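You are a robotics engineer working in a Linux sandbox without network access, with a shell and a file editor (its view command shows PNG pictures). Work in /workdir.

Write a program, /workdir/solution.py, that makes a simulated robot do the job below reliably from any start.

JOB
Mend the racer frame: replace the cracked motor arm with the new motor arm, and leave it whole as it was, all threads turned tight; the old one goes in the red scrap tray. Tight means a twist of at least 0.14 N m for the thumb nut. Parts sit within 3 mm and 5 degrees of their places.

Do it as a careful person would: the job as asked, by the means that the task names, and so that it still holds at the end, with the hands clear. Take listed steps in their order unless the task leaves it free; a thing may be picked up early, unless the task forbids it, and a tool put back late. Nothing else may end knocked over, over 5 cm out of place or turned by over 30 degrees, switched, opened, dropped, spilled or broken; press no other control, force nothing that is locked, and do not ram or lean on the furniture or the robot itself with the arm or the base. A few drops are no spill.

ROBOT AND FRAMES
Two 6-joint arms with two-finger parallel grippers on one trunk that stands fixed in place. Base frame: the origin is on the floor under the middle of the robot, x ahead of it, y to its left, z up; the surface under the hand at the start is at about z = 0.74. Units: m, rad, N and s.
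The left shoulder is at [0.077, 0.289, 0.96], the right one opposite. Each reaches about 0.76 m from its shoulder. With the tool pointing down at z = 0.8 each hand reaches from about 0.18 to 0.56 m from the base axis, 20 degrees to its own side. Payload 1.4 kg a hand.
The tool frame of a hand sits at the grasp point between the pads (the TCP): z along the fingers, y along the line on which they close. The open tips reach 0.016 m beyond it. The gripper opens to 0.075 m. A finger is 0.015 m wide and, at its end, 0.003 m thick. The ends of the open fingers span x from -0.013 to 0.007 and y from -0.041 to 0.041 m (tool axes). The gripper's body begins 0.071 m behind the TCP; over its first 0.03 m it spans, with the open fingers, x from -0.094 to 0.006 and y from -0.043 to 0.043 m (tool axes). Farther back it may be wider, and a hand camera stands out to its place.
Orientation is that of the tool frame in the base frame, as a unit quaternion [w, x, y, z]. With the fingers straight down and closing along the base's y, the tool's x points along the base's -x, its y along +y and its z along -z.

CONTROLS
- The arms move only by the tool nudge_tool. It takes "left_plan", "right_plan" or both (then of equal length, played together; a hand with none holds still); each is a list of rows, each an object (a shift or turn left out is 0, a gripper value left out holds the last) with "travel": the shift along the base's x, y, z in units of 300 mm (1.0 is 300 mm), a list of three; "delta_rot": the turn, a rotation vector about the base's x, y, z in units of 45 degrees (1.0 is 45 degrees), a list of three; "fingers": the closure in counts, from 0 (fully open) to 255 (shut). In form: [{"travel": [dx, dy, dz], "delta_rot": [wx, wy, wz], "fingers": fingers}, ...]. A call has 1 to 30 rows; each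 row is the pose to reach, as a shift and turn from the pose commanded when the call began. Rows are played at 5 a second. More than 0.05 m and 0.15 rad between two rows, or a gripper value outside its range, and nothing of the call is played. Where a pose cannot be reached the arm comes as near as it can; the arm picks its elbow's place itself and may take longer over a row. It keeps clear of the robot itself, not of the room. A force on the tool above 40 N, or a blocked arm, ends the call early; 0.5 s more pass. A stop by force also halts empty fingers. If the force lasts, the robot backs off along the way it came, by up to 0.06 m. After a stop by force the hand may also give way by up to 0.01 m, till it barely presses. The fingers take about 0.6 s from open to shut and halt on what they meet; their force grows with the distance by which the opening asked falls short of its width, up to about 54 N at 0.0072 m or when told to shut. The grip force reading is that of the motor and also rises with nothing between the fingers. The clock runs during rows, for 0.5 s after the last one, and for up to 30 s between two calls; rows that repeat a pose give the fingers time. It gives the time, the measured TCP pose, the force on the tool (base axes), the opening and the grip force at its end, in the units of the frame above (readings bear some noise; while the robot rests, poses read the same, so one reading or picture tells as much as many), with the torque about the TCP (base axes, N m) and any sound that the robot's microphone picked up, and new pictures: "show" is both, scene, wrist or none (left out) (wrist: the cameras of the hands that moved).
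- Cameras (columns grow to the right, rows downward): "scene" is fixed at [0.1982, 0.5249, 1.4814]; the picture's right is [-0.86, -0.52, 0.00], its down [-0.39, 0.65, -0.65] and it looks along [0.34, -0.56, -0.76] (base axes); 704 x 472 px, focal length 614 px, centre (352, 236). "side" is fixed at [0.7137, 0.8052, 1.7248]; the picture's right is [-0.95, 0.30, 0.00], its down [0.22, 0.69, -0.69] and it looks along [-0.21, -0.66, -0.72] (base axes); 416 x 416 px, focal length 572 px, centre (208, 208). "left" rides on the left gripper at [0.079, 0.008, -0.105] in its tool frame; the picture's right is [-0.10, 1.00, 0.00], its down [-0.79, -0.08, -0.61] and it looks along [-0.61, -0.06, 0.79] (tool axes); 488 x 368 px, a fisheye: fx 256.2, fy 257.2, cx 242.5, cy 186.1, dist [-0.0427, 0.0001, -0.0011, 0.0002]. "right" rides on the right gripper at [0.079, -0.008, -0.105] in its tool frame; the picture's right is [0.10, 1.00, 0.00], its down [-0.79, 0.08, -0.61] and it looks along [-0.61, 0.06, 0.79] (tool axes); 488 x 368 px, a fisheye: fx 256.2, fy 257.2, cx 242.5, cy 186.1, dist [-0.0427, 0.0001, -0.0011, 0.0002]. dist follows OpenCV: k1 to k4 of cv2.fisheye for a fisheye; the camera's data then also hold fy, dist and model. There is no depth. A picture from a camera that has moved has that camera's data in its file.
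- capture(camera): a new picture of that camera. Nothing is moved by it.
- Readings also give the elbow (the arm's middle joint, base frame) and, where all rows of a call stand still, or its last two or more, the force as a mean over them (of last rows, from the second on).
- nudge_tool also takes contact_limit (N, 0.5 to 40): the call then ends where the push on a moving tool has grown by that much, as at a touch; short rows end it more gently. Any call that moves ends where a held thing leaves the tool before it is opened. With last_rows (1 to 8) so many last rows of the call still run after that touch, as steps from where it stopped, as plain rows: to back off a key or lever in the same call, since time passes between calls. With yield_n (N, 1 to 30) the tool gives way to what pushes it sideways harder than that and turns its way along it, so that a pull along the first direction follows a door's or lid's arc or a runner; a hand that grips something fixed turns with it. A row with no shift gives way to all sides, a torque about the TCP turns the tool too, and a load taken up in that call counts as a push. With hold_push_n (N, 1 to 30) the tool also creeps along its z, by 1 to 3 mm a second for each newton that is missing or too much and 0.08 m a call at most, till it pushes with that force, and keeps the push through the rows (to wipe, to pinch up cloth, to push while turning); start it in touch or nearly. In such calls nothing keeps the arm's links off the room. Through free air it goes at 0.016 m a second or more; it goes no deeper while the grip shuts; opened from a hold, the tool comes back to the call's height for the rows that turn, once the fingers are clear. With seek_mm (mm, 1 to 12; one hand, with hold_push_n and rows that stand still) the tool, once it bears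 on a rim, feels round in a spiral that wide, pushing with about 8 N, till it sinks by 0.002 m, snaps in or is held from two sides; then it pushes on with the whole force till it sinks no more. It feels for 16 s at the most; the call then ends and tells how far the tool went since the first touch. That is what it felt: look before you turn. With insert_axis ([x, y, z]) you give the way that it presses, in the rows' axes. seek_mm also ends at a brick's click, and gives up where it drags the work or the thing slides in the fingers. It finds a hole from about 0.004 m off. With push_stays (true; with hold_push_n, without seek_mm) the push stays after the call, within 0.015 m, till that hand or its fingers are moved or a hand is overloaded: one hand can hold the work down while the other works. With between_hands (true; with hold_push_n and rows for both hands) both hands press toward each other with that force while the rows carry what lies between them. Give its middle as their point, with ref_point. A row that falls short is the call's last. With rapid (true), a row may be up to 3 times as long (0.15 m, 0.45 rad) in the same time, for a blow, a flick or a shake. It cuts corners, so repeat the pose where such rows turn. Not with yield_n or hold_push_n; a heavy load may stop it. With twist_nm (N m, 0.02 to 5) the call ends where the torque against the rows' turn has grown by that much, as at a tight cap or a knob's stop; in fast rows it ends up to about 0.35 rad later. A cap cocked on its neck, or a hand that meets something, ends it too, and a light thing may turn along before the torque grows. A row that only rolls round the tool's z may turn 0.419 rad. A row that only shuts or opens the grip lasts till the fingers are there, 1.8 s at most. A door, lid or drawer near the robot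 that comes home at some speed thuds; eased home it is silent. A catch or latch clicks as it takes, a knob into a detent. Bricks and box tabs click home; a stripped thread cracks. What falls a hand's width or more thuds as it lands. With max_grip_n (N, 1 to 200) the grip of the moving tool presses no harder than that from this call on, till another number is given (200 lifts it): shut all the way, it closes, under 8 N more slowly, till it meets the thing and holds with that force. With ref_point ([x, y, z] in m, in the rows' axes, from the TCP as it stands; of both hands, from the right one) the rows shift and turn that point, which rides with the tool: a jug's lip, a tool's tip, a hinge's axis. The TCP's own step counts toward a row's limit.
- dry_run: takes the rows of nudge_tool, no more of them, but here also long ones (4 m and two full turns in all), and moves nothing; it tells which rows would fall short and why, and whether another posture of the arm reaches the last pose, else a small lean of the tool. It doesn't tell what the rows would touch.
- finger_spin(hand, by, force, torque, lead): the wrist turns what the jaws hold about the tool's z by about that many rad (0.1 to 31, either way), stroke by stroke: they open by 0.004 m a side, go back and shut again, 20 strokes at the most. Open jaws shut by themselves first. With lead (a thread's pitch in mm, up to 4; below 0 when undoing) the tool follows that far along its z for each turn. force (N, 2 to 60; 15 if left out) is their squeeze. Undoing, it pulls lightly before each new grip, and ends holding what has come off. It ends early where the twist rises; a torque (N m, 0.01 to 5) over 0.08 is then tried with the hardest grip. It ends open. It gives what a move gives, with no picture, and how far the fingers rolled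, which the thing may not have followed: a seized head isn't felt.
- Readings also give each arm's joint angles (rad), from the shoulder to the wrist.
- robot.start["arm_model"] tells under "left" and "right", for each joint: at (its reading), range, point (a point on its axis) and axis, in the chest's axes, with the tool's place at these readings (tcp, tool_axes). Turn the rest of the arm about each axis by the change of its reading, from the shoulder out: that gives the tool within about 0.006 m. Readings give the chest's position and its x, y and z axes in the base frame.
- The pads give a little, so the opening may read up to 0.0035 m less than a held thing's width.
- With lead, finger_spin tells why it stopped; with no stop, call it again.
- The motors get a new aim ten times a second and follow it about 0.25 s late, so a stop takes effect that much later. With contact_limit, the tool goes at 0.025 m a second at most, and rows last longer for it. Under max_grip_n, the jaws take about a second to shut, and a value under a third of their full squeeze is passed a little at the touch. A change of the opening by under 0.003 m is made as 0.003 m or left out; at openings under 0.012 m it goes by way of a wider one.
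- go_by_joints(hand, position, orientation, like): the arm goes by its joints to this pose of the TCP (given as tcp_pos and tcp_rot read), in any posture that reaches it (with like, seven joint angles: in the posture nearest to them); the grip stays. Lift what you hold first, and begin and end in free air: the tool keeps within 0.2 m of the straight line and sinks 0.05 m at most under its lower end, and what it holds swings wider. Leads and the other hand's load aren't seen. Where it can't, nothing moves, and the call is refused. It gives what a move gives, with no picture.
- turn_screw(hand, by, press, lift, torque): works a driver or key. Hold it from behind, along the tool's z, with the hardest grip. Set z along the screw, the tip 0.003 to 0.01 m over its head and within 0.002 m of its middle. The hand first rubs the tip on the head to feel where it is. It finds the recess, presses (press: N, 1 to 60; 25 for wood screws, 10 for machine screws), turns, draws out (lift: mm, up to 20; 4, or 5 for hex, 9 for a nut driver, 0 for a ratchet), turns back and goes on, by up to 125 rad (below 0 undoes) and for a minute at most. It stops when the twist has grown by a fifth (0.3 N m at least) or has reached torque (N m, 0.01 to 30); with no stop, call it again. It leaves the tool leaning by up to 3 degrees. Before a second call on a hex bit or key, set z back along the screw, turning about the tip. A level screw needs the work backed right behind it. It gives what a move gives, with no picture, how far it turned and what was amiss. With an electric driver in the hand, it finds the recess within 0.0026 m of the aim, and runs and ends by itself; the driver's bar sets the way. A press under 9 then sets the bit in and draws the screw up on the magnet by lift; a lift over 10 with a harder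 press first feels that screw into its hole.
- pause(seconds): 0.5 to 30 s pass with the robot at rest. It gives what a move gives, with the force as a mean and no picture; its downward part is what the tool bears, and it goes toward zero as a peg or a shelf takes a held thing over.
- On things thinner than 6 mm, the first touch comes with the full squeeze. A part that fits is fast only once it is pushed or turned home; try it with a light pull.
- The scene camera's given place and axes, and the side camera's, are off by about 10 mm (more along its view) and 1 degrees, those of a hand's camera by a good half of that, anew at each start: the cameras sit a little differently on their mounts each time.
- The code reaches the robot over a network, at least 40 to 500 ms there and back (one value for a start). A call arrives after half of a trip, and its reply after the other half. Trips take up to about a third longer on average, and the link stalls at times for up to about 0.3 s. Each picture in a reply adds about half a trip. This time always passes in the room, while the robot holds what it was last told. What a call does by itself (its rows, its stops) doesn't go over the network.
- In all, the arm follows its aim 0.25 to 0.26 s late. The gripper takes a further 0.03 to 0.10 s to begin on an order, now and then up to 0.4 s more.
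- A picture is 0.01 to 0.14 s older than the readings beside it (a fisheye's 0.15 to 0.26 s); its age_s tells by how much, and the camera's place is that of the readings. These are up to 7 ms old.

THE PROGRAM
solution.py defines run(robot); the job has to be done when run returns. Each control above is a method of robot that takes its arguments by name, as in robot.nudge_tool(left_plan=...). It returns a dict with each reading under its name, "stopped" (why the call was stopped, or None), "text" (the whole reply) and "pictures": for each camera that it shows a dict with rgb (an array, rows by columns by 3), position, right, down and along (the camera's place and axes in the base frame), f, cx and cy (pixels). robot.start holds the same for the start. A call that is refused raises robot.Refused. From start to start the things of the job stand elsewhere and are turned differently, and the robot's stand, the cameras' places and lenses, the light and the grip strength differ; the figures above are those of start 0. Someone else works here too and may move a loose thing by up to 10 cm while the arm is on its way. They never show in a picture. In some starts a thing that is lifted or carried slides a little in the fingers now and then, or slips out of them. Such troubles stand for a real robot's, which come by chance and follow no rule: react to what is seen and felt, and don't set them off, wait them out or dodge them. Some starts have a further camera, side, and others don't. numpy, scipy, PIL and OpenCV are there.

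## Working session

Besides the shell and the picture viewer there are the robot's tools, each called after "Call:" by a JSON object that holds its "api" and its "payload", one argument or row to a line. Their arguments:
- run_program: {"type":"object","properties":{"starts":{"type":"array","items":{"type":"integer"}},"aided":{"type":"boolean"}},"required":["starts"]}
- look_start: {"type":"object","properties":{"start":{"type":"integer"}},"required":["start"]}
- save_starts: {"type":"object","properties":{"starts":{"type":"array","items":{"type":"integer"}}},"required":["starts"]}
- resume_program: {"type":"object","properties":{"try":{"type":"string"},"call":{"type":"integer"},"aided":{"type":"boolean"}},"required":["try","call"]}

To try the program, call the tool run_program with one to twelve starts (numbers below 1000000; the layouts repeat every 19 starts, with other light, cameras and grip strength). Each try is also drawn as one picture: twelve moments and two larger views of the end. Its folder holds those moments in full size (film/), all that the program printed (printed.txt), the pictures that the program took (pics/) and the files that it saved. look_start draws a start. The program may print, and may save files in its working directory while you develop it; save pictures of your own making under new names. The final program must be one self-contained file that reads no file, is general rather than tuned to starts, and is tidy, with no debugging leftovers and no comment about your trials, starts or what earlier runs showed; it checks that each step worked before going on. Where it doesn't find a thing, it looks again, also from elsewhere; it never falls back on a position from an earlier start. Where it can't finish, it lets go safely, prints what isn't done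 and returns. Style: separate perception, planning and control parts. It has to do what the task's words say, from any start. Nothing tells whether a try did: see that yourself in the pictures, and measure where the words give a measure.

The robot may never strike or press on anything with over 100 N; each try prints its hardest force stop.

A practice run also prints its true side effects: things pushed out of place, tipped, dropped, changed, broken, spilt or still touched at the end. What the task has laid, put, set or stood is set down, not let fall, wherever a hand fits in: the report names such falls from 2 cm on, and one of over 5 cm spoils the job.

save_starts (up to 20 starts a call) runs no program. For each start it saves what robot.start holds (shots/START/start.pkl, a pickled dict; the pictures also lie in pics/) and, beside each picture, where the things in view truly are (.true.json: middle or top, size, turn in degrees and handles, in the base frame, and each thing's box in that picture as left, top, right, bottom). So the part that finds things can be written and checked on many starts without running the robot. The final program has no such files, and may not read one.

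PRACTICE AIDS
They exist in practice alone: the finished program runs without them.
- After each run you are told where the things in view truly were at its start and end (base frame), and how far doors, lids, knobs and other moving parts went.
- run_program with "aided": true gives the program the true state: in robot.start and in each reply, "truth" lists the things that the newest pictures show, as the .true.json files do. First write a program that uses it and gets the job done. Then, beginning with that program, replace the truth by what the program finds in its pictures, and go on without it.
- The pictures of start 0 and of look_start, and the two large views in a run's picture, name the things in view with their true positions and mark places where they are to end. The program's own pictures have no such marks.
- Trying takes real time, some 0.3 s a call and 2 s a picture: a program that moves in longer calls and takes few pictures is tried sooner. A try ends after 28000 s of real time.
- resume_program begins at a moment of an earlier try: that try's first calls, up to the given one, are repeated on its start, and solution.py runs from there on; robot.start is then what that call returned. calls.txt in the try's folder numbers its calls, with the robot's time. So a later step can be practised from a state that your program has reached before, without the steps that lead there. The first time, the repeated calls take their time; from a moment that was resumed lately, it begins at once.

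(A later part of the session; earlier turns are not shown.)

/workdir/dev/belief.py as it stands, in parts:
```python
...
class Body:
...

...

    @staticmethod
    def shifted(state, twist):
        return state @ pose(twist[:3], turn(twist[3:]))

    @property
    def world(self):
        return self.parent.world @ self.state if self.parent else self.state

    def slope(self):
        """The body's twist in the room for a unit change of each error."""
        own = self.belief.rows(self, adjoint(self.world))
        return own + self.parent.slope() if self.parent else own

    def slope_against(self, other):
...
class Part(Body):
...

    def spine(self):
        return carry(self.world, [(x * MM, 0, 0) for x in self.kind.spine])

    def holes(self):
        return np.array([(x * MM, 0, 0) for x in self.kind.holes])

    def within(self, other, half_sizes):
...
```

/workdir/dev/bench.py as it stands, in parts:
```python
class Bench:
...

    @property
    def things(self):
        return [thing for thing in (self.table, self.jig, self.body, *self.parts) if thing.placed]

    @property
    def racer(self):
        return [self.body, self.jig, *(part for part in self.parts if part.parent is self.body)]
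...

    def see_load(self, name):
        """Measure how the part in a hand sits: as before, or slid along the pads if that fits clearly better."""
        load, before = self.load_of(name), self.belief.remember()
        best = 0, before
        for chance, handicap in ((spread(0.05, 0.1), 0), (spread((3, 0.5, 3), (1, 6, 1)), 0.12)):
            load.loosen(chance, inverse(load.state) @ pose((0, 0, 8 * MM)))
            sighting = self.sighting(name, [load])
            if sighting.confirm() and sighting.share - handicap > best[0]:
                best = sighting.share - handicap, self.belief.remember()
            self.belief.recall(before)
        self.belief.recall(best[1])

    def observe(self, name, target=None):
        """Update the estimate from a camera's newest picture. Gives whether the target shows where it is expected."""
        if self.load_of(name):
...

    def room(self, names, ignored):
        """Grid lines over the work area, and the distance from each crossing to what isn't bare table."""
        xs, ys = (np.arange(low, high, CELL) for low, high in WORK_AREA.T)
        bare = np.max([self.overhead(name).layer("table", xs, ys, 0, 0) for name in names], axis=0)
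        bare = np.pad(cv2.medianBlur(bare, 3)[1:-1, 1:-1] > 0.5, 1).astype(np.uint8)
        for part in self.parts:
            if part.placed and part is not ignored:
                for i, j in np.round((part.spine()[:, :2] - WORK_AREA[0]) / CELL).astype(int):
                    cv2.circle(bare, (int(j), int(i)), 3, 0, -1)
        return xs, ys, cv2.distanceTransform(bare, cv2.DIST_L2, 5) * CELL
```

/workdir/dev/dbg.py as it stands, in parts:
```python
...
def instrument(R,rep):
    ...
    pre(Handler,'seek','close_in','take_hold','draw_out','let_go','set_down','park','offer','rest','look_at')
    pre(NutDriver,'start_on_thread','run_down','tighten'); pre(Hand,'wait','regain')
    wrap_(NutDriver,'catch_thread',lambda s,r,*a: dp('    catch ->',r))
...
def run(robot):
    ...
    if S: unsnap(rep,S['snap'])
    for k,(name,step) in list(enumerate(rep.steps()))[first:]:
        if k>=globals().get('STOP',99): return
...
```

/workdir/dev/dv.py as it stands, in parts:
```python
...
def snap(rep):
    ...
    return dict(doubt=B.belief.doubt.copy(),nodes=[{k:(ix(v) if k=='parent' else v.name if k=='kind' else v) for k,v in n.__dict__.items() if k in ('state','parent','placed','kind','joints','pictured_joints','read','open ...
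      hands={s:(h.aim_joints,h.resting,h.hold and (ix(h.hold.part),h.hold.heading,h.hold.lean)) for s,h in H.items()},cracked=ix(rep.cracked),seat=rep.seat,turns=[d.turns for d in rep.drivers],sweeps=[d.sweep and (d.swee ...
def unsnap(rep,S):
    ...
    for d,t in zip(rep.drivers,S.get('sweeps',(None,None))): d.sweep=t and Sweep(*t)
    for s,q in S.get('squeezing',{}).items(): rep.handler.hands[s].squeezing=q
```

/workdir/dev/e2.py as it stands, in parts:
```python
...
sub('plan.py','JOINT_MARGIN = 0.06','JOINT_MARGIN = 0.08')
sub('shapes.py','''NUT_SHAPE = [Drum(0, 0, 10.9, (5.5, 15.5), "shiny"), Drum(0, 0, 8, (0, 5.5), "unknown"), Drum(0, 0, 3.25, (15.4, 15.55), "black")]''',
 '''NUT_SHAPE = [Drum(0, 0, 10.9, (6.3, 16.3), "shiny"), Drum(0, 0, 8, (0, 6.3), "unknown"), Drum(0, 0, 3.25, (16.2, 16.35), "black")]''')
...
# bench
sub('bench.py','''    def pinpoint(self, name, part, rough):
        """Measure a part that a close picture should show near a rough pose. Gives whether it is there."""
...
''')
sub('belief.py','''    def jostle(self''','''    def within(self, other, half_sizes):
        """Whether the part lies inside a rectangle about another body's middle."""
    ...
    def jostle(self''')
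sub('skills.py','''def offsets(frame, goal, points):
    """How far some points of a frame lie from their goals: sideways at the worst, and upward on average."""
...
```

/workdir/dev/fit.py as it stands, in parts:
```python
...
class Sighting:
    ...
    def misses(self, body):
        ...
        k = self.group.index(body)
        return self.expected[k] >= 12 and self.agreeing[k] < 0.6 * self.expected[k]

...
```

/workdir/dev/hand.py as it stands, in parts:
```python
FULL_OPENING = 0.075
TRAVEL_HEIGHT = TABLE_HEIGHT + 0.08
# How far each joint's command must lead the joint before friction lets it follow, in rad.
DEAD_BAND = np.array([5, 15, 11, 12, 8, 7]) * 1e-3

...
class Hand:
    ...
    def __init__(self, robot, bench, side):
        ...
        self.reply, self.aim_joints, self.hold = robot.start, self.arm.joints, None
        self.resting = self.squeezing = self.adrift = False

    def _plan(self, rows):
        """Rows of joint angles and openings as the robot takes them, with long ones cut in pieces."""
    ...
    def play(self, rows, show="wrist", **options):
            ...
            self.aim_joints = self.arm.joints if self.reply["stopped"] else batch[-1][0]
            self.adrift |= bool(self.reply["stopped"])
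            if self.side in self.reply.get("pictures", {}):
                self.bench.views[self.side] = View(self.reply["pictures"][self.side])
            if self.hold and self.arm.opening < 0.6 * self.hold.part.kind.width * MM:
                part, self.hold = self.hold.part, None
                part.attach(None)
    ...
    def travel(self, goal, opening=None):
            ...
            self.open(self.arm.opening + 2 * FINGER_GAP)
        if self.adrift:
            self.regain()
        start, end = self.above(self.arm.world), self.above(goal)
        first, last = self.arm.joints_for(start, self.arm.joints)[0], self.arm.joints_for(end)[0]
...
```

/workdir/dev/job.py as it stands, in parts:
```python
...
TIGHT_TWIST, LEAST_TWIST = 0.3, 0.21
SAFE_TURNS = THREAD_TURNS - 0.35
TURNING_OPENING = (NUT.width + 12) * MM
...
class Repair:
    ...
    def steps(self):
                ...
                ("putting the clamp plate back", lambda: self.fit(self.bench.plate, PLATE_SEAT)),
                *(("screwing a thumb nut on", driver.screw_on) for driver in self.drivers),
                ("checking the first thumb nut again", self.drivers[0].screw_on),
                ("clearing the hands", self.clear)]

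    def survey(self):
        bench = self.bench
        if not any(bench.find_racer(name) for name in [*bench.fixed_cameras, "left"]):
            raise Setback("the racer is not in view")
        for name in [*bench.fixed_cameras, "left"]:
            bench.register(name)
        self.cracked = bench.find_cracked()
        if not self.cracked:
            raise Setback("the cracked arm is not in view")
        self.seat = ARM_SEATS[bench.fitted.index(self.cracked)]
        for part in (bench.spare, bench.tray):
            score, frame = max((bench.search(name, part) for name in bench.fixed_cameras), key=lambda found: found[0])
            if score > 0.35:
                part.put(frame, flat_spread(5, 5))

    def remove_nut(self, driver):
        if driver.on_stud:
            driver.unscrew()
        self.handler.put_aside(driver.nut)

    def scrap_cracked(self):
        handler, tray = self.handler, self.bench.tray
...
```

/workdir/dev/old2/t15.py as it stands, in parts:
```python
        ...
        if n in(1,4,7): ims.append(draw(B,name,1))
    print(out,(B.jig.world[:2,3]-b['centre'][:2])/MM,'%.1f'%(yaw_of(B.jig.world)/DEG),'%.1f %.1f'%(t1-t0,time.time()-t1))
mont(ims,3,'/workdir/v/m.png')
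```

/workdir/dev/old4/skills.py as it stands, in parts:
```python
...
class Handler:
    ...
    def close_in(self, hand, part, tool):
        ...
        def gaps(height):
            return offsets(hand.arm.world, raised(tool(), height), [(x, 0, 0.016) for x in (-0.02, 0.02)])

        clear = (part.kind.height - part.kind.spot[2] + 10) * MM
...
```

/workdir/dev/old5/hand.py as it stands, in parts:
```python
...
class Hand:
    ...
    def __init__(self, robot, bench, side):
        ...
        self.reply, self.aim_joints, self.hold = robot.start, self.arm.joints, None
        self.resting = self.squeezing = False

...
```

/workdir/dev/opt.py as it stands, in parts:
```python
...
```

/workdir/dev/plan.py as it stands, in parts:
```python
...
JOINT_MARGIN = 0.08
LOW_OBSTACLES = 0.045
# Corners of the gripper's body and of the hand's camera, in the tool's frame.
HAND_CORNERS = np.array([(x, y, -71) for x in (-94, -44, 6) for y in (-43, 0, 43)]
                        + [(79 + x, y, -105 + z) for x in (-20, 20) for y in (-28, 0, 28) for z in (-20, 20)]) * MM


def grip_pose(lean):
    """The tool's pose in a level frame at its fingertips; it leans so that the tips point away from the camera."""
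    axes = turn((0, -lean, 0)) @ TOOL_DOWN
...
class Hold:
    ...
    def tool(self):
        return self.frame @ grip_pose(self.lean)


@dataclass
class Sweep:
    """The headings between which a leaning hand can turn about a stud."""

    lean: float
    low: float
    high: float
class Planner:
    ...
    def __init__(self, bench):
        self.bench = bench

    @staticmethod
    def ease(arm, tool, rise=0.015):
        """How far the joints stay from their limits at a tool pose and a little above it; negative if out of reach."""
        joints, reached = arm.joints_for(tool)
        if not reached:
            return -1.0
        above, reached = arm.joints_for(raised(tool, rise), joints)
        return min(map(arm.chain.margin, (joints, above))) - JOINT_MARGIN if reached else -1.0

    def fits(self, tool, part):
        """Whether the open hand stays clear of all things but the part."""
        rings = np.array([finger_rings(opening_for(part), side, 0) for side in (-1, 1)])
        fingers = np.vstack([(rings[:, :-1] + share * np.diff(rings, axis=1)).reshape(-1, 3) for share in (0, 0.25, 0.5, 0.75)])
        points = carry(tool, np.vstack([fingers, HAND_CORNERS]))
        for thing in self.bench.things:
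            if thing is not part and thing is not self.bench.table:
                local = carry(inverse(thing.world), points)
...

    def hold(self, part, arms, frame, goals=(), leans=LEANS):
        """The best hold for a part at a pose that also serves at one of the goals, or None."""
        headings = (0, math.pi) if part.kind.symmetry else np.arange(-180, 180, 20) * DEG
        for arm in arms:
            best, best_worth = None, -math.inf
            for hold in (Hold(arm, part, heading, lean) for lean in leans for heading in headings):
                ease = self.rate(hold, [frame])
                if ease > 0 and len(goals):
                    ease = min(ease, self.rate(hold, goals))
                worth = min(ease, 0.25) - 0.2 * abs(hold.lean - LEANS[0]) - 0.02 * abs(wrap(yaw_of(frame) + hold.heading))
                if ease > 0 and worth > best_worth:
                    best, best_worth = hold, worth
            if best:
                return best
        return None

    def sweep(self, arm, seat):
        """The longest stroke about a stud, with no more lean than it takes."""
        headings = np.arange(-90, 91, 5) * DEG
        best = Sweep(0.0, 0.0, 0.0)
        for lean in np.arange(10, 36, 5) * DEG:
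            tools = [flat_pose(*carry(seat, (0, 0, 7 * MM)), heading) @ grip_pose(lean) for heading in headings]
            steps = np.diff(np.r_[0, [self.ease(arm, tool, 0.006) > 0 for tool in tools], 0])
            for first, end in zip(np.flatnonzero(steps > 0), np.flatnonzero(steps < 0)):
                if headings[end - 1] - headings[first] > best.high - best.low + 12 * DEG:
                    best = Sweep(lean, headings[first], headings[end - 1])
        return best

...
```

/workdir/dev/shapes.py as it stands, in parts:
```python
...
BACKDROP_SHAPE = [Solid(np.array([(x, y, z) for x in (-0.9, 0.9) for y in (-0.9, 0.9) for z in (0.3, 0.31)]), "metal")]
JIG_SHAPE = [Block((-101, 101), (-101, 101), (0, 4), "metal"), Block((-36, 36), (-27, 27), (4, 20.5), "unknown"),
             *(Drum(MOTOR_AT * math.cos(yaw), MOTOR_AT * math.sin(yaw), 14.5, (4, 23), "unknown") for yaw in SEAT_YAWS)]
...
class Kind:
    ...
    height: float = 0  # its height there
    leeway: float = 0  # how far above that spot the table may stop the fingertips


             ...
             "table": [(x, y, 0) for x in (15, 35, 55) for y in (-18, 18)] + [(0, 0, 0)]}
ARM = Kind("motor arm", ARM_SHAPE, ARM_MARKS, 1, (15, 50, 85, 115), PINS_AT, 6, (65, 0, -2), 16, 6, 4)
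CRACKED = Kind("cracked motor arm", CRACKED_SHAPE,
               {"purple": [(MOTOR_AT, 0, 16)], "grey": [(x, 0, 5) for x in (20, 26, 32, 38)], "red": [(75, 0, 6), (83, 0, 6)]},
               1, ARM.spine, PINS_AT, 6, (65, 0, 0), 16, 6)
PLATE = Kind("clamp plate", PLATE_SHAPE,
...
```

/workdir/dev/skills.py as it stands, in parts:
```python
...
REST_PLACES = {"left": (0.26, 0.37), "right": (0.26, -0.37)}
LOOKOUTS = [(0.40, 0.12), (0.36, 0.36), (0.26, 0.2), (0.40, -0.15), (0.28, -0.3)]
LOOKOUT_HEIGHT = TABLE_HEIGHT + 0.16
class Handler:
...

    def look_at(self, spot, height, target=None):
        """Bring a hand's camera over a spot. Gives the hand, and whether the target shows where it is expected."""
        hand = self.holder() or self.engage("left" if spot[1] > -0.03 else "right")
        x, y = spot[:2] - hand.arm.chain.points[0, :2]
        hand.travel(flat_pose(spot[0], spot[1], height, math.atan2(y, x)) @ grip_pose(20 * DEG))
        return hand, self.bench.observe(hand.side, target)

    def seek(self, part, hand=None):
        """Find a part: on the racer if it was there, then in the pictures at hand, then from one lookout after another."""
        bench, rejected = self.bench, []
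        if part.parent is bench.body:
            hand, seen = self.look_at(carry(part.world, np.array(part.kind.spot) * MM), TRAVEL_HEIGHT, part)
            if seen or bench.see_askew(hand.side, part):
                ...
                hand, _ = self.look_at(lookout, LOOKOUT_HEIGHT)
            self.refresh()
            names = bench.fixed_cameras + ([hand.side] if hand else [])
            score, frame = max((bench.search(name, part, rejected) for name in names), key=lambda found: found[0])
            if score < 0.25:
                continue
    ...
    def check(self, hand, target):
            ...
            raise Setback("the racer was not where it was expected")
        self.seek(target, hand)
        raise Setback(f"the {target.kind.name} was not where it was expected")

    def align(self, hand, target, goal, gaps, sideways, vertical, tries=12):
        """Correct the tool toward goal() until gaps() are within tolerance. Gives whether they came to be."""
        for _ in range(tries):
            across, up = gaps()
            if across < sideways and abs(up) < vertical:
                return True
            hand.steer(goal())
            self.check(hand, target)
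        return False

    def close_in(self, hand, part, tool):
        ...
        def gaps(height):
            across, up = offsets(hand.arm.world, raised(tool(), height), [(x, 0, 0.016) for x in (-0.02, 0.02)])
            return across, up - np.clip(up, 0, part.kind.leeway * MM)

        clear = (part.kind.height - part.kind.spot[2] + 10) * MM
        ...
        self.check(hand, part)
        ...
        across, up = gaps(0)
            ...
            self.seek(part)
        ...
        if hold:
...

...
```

```bash
cd /workdir/dev; python3 - <<'E'
exec(open('ed.py').read())
# --- shapes
sub('shapes.py','''JIG_SHAPE = [Block((-101, 101), (-101, 101), (0, 4), "metal"), Block(''','''# The jig's sides mirror the table, so only its top face shows.
JIG_SHAPE = [Block((-101.2, 101.2), (-101.2, 101.2), (3.9, 4), "metal"), Block(''')
sub('shapes.py','''    leeway: float = 0  # how far above that spot the table may stop the fingertips
''','')
sub('shapes.py','''PINS_AT, 6, (65, 0, -2), 16, 6, 4)''','''PINS_AT, 6, (65, 0, 0), 16, 6)''')
sub('fit.py','self.agreeing[k] < 0.6 * self.expected[k]','self.agreeing[k] < 0.55 * self.expected[k]')
# --- bench
redef('bench.py','see_load','''
    def see_load(self, name):
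        """Measure how the part in a hand sits: as before, or slid along the pads if that fits clearly better."""
        load, before = self.load_of(name), self.belief.remember()
        pads = inverse(load.state) @ pose((0, 0, 8 * MM))
        steady, slid = self.sighting(name, [load]), self.sighting(name, [load])
        load.loosen(spread(0.05, 0.1), pads)
        steady.confirm()
        unmoved = self.belief.remember()
        self.belief.recall(before)
        load.loosen(spread((3, 0.5, 3), (1, 6, 1)), pads)
        if not (slid.confirm(least=steady.agreeing.sum() + 8) and slid.share > max(0.65, steady.share + 0.12)):
            self.belief.recall(unmoved)
''')
redef('bench.py','room','''
    def room(self, names, ignored):
        """For each cell of the work area, the distance to what isn't bare table."""
        xs, ys = (np.arange(low, high, CELL) for low, high in WORK_AREA.T)
        bare = np.max([self.overhead(name).layer("table", xs, ys, 0, 0) for name in names], axis=0)
        bare = np.pad(cv2.medianBlur(bare, 3)[1:-1, 1:-1] > 0.5, 1).astype(np.uint8)
        for part in self.parts:
            if part.placed and part is not ignored:
                for i, j in np.round((part.spine()[:, :2] - WORK_AREA[0]) / CELL).astype(int):
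                    cv2.circle(bare, (int(j), int(i)), 3, 0, -1)
        return cv2.distanceTransform(bare, cv2.DIST_L2, 5) * CELL
''')
# --- plan
sub('plan.py','''LOW_OBSTACLES = 0.045
# Corners of the gripper's body and of the hand's camera, in the tool's frame.
HAND_CORNERS = np.array([(x, y, -71) for x in (-94, -44, 6) for y in (-43, 0, 43)]
                        + [(79 + x, y, -105 + z) for x in (-20, 20) for y in (-28, 0, 28) for z in (-20, 20)]) * MM
''','''LOW_OBSTACLES = 0.045
# The robot keeps its hands in front of its trunk, and in front of or above its plinth.
TRUNK_FRONT, PLINTH_FRONT, PLINTH_TOP = 0.125, 0.172, TABLE_HEIGHT + 0.1
# The hand's camera, and the corners of that and of the gripper's body, in the tool's frame.
HAND_EYE = np.array([79, 0, -105]) * MM
HAND_CORNERS = np.vstack([np.array([(x, side * y, -71) for x, y in ((-94, 43), (-44, 43), (6, 62)) for side in (-1, 0, 1)]) * MM,
                          HAND_EYE + np.array([(x, y, z) for x in (-20, 20) for y in (-28, 0, 28) for z in (-20, 20)]) * MM])
''')
sub('plan.py','''        return self.frame @ grip_pose(self.lean)

''','''        return self.frame @ grip_pose(self.lean)

    def low_points(self, height=0.0):
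        """Points of the hand and of its camera's line of sight that come close to the table, in the part's frame."""
        sight = np.linspace(self.frame[:3, 3], carry(self.tool, HAND_EYE), 8)[3:]
        points = np.vstack([carry(self.tool, HAND_CORNERS), sight])
        return points[points[:, 2] + height < LOW_OBSTACLES]

''')
sub('plan.py','''        self.bench = bench
''','''        self.bench, self.room, self.used_places = bench, None, []
''')
redef('plan.py','ease','''
    def ease(arm, tool, rise=0.015):
        """How far the joints stay from their limits at a tool pose and a little above it; negative if out of reach."""
        joints, reached = arm.joints_for(tool)
        xs, _, zs = carry(arm.chain.tool_at(joints), HAND_CORNERS).T
        if not reached or (xs < np.where(zs < PLINTH_TOP, PLINTH_FRONT, TRUNK_FRONT)).any():
            return -1.0
        above, reached = arm.joints_for(raised(tool, rise), joints)
        return min(map(arm.chain.margin, (joints, above))) - JOINT_MARGIN if reached else -1.0

    def clearance(self, points):
        """How far points lie from what isn't bare table, seen from above."""
        cells = np.round((points[..., :2] - WORK_AREA[0]) / CELL).astype(int)
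        return self.room[tuple(np.moveaxis(np.clip(cells, 0, np.array(self.room.shape) - 1), -1, 0))]
''')
redef('plan.py','hold','''
    def hold(self, part, arms, frame, goals=(), leans=LEANS):
        """The best hold for a part at a pose that also serves at one of the goals, or None."""
        headings = (0, math.pi) if part.kind.symmetry else np.arange(-180, 180, 20) * DEG
        if part.kind is ARM and len(goals):
            headings = [math.pi]  # its holes then lie ahead of the fingers, where the camera shows them well
        for arm in arms:
            best, best_worth = None, -math.inf
            for hold in (Hold(arm, part, heading, lean) for lean in leans for heading in headings):
                ease = self.rate(hold, [frame])
                if ease > 0 and len(goals):
                    ease = min(ease, self.rate(hold, goals))
                crowded = self.clearance(carry(frame, hold.low_points(frame[2, 3] - TABLE_HEIGHT))) < 0.012
                worth = (min(ease, 0.25) - 0.1 * crowded.sum() - 0.2 * abs(hold.lean - LEANS[0])
                         - 0.02 * abs(wrap(yaw_of(frame) + hold.heading)))
                if ease > 0 and worth > best_worth:
                    best, best_worth = hold, worth
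            if best:
                return best
        return None

    def viewpoint(self, arm, spot, height):
        """A tool pose from which the hand's camera looks at a spot of the table."""
        x, y = spot[:2] - arm.chain.points[0, :2]
        tools = [flat_pose(spot[0], spot[1], height, math.atan2(y, x)) @ grip_pose(lean * DEG) for lean in (20, 10, 0, -10)]
        return next((tool for tool in tools if self.ease(arm, tool, 0) > 0), tools[0 if math.hypot(x, y) > 0.35 else -1])
''')
redef('plan.py','parking','''
    def parking(self, hold, acceptable):
        """A pose on bare table, near the racer and not used before, at which a held part can be set down; or None."""
        spots = np.stack(np.meshgrid(*(np.arange(low, high, 4 * CELL) for low, high in WORK_AREA.T)), -1).reshape(-1, 2)
        spots = spots[np.linalg.norm(spots - hold.arm.chain.points[0, :2], axis=1) < 0.48]
        for used in self.used_places:
            spots = spots[np.linalg.norm(spots - used, axis=1) > 0.02]
        options = []
        for heading in np.arange(-90, 91, 30) * DEG:
            spine, low = (spots[:, None] + carry(flat_pose(0, 0, 0, heading - hold.heading), points)[:, :2]
                          for points in (hold.part.along(hold.part.kind.spine), hold.low_points()))
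            free = self.clearance(spine).min(1) * (self.clearance(low) > 0.012).all(1)
            away = np.linalg.norm(spine.mean(1) - self.bench.jig.world[:2, 3], axis=1)
            costs = away - 4 * np.minimum(free, 0.055) + 0.03 * abs(heading)
            options += [(cost, *spot, heading) for cost, spot in zip(costs[free > 0.036], spots[free > 0.036])]
        for _, x, y, heading in sorted(options):
            frame = flat_pose(x, y, TABLE_HEIGHT, heading - hold.heading)
            if self.rate(hold, [frame]) > 0.12 and acceptable(frame):
                self.used_places.append((x, y))
                return frame
        return None
''')
sub('belief.py','''    def spine(self):
        return carry(self.world, [(x * MM, 0, 0) for x in self.kind.spine])

    def holes(self):
        return np.array([(x * MM, 0, 0) for x in self.kind.holes])
''','''    @staticmethod
    def along(places):
        return np.array([(x * MM, 0, 0) for x in places])

    def spine(self):
        return carry(self.world, self.along(self.kind.spine))

    def holes(self):
        return self.along(self.kind.holes)

    def spot(self):
        return carry(self.world, np.array(self.kind.spot) * MM)
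''')
# --- hand
redef('hand.py','regain','')
sub('hand.py','self.resting = self.squeezing = self.adrift = False','self.resting = self.squeezing = False')
sub('hand.py','''            self.adrift |= bool(self.reply["stopped"])
''','')
sub('hand.py','''        if self.adrift:
            self.regain()
''','')
sub('hand.py','''    def _plan(self, rows):''','''    @property
    def pressing(self):
        """Whether the tool bears on something below it."""
        return self.reply[self.side + "_force"][2] > PRESSING_FORCE

    def _plan(self, rows):''')
sub('hand.py','''TRAVEL_HEIGHT = TABLE_HEIGHT + 0.08
''','''TRAVEL_HEIGHT = TABLE_HEIGHT + 0.08
PRESSING_FORCE = 4.5
''')
sub('dbg.py',"pre(Hand,'wait','regain')","pre(Hand,'wait')")
# --- skills
redef('skills.py','look_at','''
    def look_at(self, spot, height, target=None):
        """Bring a hand's camera over a spot. Gives the hand, and whether the target shows where it is expected."""
        hand = self.holder() or self.engage("left" if spot[1] > -0.03 else "right")
        hand.travel(self.planner.viewpoint(hand.arm, spot, height))
        return hand, self.bench.observe(hand.side, target)

    def map_room(self, part):
        """Tell the planner where the table is bare, or bears nothing but this part."""
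        self.refresh()
        self.planner.room = self.bench.room(self.bench.views, part)
''')
redef('skills.py','seek','''
    def seek(self, part):
        """Find a part: on the racer if it was there, then around its last place, then from one lookout after another."""
        bench, last, rejected = self.bench, part.spot()[:2], []
        if part.parent is bench.body:
            hand, seen = self.look_at(last, TRAVEL_HEIGHT, part)
            if seen or bench.see_askew(hand.side, part):
                return
            part.attach(None)
        for lookout in [last, *sorted(LOOKOUTS, key=lambda spot: np.linalg.norm(spot - last))]:
            part.placed = False
            hand, _ = self.look_at(lookout, LOOKOUT_HEIGHT)
            self.refresh()
            score, frame = max((bench.search(name, part, rejected) for name in [hand.side, *bench.fixed_cameras]),
                               key=lambda found: found[0] - np.linalg.norm(found[1][:2, 3] - last))
            if score < 0.25:
                continue
            hand, _ = self.look_at(carry(frame, np.array(part.kind.spot) * MM), TRAVEL_HEIGHT)
            if bench.pinpoint(hand.side, part, frame):
                return
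            rejected.append(frame[:2, 3])
        raise Setback(f"the {part.kind.name} is nowhere to be seen")
''')
sub('skills.py','self.seek(target, hand)','self.seek(target)')
redef('skills.py','align','''
    def align(self, hand, target, goal, gaps, sideways, vertical, tries=12):
        """Correct the tool toward goal() until gaps() are within tolerance, or it bears on something."""
        for _ in range(tries):
            across, up = gaps()
            if up > -vertical and (hand.pressing or (across < sideways and up < vertical)):
                return
            hand.steer(goal())
            self.check(hand, target)
''')
sub('skills.py','''            across, up = offsets(hand.arm.world, raised(tool(), height), [(x, 0, 0.016) for x in (-0.02, 0.02)])
            return across, up - np.clip(up, 0, part.kind.leeway * MM)
''','''            return offsets(hand.arm.world, raised(tool(), height), [(x, 0, 0.016) for x in (-0.02, 0.02)])
''')
sub('skills.py','''partial(gaps, 0), 1.5 * MM, 1.3 * MM, 6)
        across, up = gaps(0)
        if across > 3.5 * MM or abs(up) > 2.5 * MM:''','''partial(gaps, 0), (1.5 if part.parent else 3.5) * MM, 1.3 * MM)
        across, up = gaps(0)
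        if across > (3.5 if part.parent else 6) * MM or abs(up) > (4 if hand.pressing else 2.5) * MM:''')
sub('skills.py','''        arms = [self.bench.arms[side] for side in sides]
''','''        self.map_room(part)
        arms = [self.bench.arms[side] for side in sides]
''')
sub('skills.py','''        surface = place()[2, 3]
''','''        surface = place()[2, 3]
        if part.spot()[2] - part.kind.spot[2] * MM > surface + 9 * MM:
            raise Setback(f"the {part.kind.name} does not come down")
''')
sub('skills.py','''        self.refresh()
        room = self.bench.room([hand.side, *self.bench.fixed_cameras], hand.hold.part)
        frame = self.planner.parking(hand.hold, room, acceptable)
''','''        self.map_room(hand.hold.part)
        frame = self.planner.parking(hand.hold, acceptable)
''')
sub('skills.py','LOOKOUTS = [(0.40, 0.12), (0.36, 0.36), (0.26, 0.2), (0.40, -0.15), (0.28, -0.3)]','LOOKOUTS = [(0.40, 0.12), (0.36, 0.36), (0.29, 0.18), (0.40, -0.15), (0.31, -0.3)]')
# --- job
sub('job.py','''                ("checking the first thumb nut again", self.drivers[0].screw_on),
''','')
sub('job.py','''            if score > 0.35:
                part.put(frame, flat_spread(5, 5))
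''','''            part.put(frame, flat_spread(5, 5))
            part.placed = score > 0.35
''')
E
cat > t22.py <<'E'
exec(open('/workdir/dev/all.py').read())
for n in range(19):
    st,b,a,tr=shot(n); t0=time.time(); rep=Repair(Fake(st)); rep.survey(); B=rep.bench; P=rep.handler.planner; t1=time.time(); L=B.arms['left']
    s='%d jig %s new %s/%s'%(n,fp(B.jig.world)[[0,1]].round(),fp(B.spare.world)[[0,1,3]].round().astype(int) if B.spare.placed else None,a['yaw'])
    sh=lambda r: r and (r.arm.side[0],round(r.heading/DEG),round(r.lean/DEG))
    def room(p): P.room=B.room(B.views,p)
    T=lambda f:True
    for nut,seat in zip(B.nuts,NUT_SEATS):
        w=P.sweep(L,B.body.world@seat); room(nut); f=P.parking(Hold(L,nut,0,w.lean),T); nut.put(f,spread(0,0)); s+=' n%s'%fp(f)[[0,1,3]].round().astype(int)
        room(nut); s+='%s'%(sh(P.hold(nut,[L],f,leans=[w.lean]))[1:],)
    h=P.hold(B.plate,B.arms.values(),B.plate.world); s+=' plate %s'%(sh(h),)
    room(B.plate); f=P.parking(h,T); B.plate.put(f,spread(0,0)); s+=' %s'%fp(f)[[0,1,3]].round().astype(int)
    places = [flat_pose(0, 0, TRAY_FLOOR, yaw * DEG) @ flat_pose(-70 * MM, 0, 0) for yaw in (0, 180, 15, -15, 195, 165)]
    if B.tray.placed: s+=' crk %s'%(sh(P.hold(rep.cracked,[B.arms['right']],rep.cracked.world,[B.tray.world@p for p in places])),)
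    rep.cracked.placed=False; goals=[B.body.world@rep.seat]; room(B.spare)
    h=P.hold(B.spare,B.arms.values(),B.spare.world,goals); s+=' new %s'%(sh(h),)
    if not h:
        h=P.hold(B.spare,B.arms.values(),B.spare.world); s+=' via %s'%(sh(h),)
        f=P.parking(h,lambda fr:P.hold(B.spare,B.arms.values(),fr,goals)); s+=' %s %s'%(None if f is None else fp(f)[[0,1,3]].round().astype(int),f is not None and sh(P.hold(B.spare,B.arms.values(),f,goals)))
    print(s,'%.1f %.1f'%(t1-t0,time.time()-t1),flush=True)
E
time python3 t22.py
```

```text
0 jig [538.  50.] new [444 330 -70]/-74.0 n[384  12   0](0, 10) n[384 144   0](0, 35) plate ('l', 0, 30) [372 -60 -30] crk ('r', 180, 20) new None via ('l', 0, 10) [528 312 -90] ('l', 180, 30) 3.0 5.0
1 jig [479. 147.] new [369 429 -25]/-18.0 n[468  48   0](0, 10) n[336 144   0](0, 10) plate ('l', 0, 10) [528 300   0] crk ('r', 180, 30) new None via ('l', 0, 10) [288  96 -30] ('r', 180, 20) 2.8 1.7
2 jig [537. 148.] new [ 498  483 -135]/-127.0 n[516 288   0](0, 10) n[384  84   0](0, 30) plate ('l', 0, 20) [516 348   0] crk ('r', 180, 30) new ('l', 180, 10) 2.7 1.4
3 jig [487. 153.] new [ 543  408 -105]/-107.0 n[444 312   0](0, 10) n[336 120   0](0, 10) plate ('l', 0, 10) [324 300   0] crk ('r', 180, 30) new ('l', 180, 10) 2.9 1.5
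4 jig [538. 151.] new [594 375 170]/166.0 n[384 144   0](0, 10) n[528 312   0](0, 35) plate ('l', 0, 20) [408 312   0] crk ('r', 180, 30) new ('l', 180, 10) 2.9 1.4
5 jig [536. 147.] new [372 453  -5]/-8.0 n[528 300   0](0, 10) n[384 108   0](0, 30) plate ('l', 0, 20) [408 300   0] crk ('r', 180, 30) new None via ('l', 0, 10) [312  72 -30] ('r', 180, 30) 2.9 1.6
6 jig [477.  98.] new [525 312 105]/104.0 n[480 252   0](0, 10) n[324  36   0](0, 10) plate ('l', 0, 10) [360 252   0] crk ('r', 180, 20) new ('l', 180, 10) 2.8 1.6
7 jig [542.  52.] new [495 192  40]/44.0 n[396  24   0](0, 10) n[396 156   0](0, 35) plate ('l', 0, 30) [372 -60 -30] crk ('r', 180, 20) new None via ('l', 0, 10) [240 -60 -30] ('r', 180, 20) 2.8 18.2
8 jig [538.  52.] new [ 510  336 -155]/-145.0 n[528 204   0](0, 10) n[384   0   0](0, 35) plate ('l', 0, 30) [408 204   0] crk ('r', 180, 20) new ('l', 180, 30) 3.0 1.6
9 jig [490. 200.] new [354 396 -15]/-22.0 n[528 360   0](0, 10) n[336 144   0](0, 10) plate ('l', 0, 10) [312  84 -30] crk ('r', 180, 30) new None via ('l', 0, 10) [348 312 -90] ('l', 180, 10) 2.9 4.4
10 jig [487.  51.] new [228 222  75]/63.0 n[492 204   0](0, 10) n[336   0   0](0, 25) plate ('l', 0, 10) [372 204   0] crk ('r', 180, 10) new ('l', 180, 10) 3.2 1.7
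11 jig [534.  99.] new [ 471  411 -140]/-131.0 n[528 252   0](0, 10) n[384  60   0](0, 35) plate ('l', 0, 20) [408 252   0] crk ('r', 180, 30) new ('l', 180, 10) 3.2 1.7
12 jig [487. 100.] new [381 330 170]/179.0 n[468 252   0](0, 10) n[336  48   0](0, 15) plate ('l', 0, 10) [348 252   0] crk ('r', 180, 20) new ('l', 180, 10) 3.4 1.7
13 jig [540. 101.] new [486 528 -65]/-68.0 n[528 252   0](0, 10) n[384  36   0](0, 30) plate ('l', 0, 20) [408 252   0] crk ('r', 180, 30) new ('l', 180, 20) 3.2 1.6
14 jig [483. 200.] new [468 330 105]/116.0 n[528 360   0](0, 10) n[336 168   0](0, 10) plate ('l', 0, 10) [336 360   0] crk ('r', 180, 30) new ('l', 180, 10) 3.0 1.6
15 jig [484. 149.] new [468 405 -55]/-53.0 n[480 276   0](0, 10) n[420 300   0](0, 10) plate ('l', 0, 10) [300 276   0] crk ('r', 180, 30) new ('l', 180, -10) 3.1 1.6
16 jig [484.  45.] new [ 570  321 -115]/-112.0 n[456 204   0](0, 10) n[336  24   0](0, 25) plate ('l', 0, 10) [336 204   0] crk ('r', 180, 10) new ('l', 180, 10) 3.0 1.6
17 jig [536. 102.] new [525 246 150]/148.0 n[384  48   0](0, 10) n[384 204   0](0, 35) plate ('l', 0, 20) [360 -12 -30] crk ('r', 180, 30) new ('l', 180, 10) 2.9 1.5
18 jig [488.  38.] new [ 612  405 -130]/-124.0 n[492 192   0](0, 10) n[336   0   0](0, 30) plate ('l', 0, 20) [372 192   0] crk ('r', 180, 10) new ('l', 180, 20) 3.0 1.7
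real	1m49.801s
user	2m26.396s
sys	0m2.449s
```

```bash
cd /workdir/dev; python3 - <<'E'
exec(open('ed.py').read())
sub('hand.py','''            if self.hold and self.arm.opening < 0.6 * self.hold.part.kind.width * MM:
''','''            if self.hold and (self.arm.opening < 0.6 * self.hold.part.kind.width * MM or "left the tool" in self.reply["text"]):
''')
redef('job.py','survey','''
    def survey(self):
        """Find the racer and its cracked arm, from further viewpoints if need be, and roughly the new arm and the tray."""
        bench, names = self.bench, [*self.bench.fixed_cameras, "left"]
        for lookout in LOOKOUTS:
            if any(bench.find_racer(name) for name in names):
                for name in names:
                    bench.register(name)
                self.cracked = bench.find_cracked()
            if self.cracked:
                break
            self.handler.look_at(lookout, LOOKOUT_HEIGHT)
            self.handler.refresh()
        else:
            raise Setback("the racer and its cracked arm are nowhere to be seen")
        self.seat = ARM_SEATS[bench.fitted.index(self.cracked)]
        for part in (bench.spare, bench.tray):
            score, frame = max((bench.search(name, part) for name in bench.fixed_cameras), key=lambda found: found[0])
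            part.put(frame, flat_spread(5, 5))
            part.placed = score > 0.35
''')
redef('job.py','clear','''
    def withdraw(self):
        """Set down whatever a hand still holds, and move both hands clear."""
        if self.handler.holder():
            self.handler.park(self.handler.holder())
        for hand in self.handler.hands.values():
            self.handler.rest(hand)
''')
sub('job.py','''                *(("screwing a thumb nut on", driver.screw_on) for driver in self.drivers),
                ("clearing the hands", self.clear)]''','''                *(("screwing a thumb nut on", driver.screw_on) for driver in self.drivers)]''')
redef('job.py','run','''
def attempt(robot, name, step):
    """Begin a step again and again until it has worked. Gives whether it has."""
    for _ in range(ATTEMPTS):
        try:
            step()
            return True
        except (Setback, robot.Refused) as trouble:
            print(f"Setback while {name}: {trouble}.")
    return False


def run(robot):
    repair = Repair(robot)
    steps = repair.steps()
    while steps and attempt(robot, *steps[0]):
        steps.pop(0)
    left = [name for name, _ in steps]
    if not attempt(robot, "clearing the hands", repair.withdraw):
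        left.append("clearing the hands")
    print("Not done: " + "; ".join(left) + "." if left else "The racer is mended.")
''',indent='')
sub('job.py','''SAFE_TURNS =''','''ATTEMPTS = 7
SAFE_TURNS =''')
sub('dbg.py','list(enumerate(rep.steps()))[first:]',"list(enumerate(rep.steps()+[('withdraw',rep.withdraw)]))[first:]")
sub('dv.py',"squeezing={s:h.squeezing for s,h in H.items()})","squeezing={s:h.squeezing for s,h in H.items()},used=list(rep.handler.planner.used_places))")
sub('dv.py',"    for s,q in S.get('squeezing'","    rep.handler.planner.used_places=list(S.get('used',[]))\n    for s,q in S.get('squeezing'")
E
echo "TRIES=5" > opt.py; ./mk.sh dv.py dbg.py opt.py
```

```text
(no output)
```

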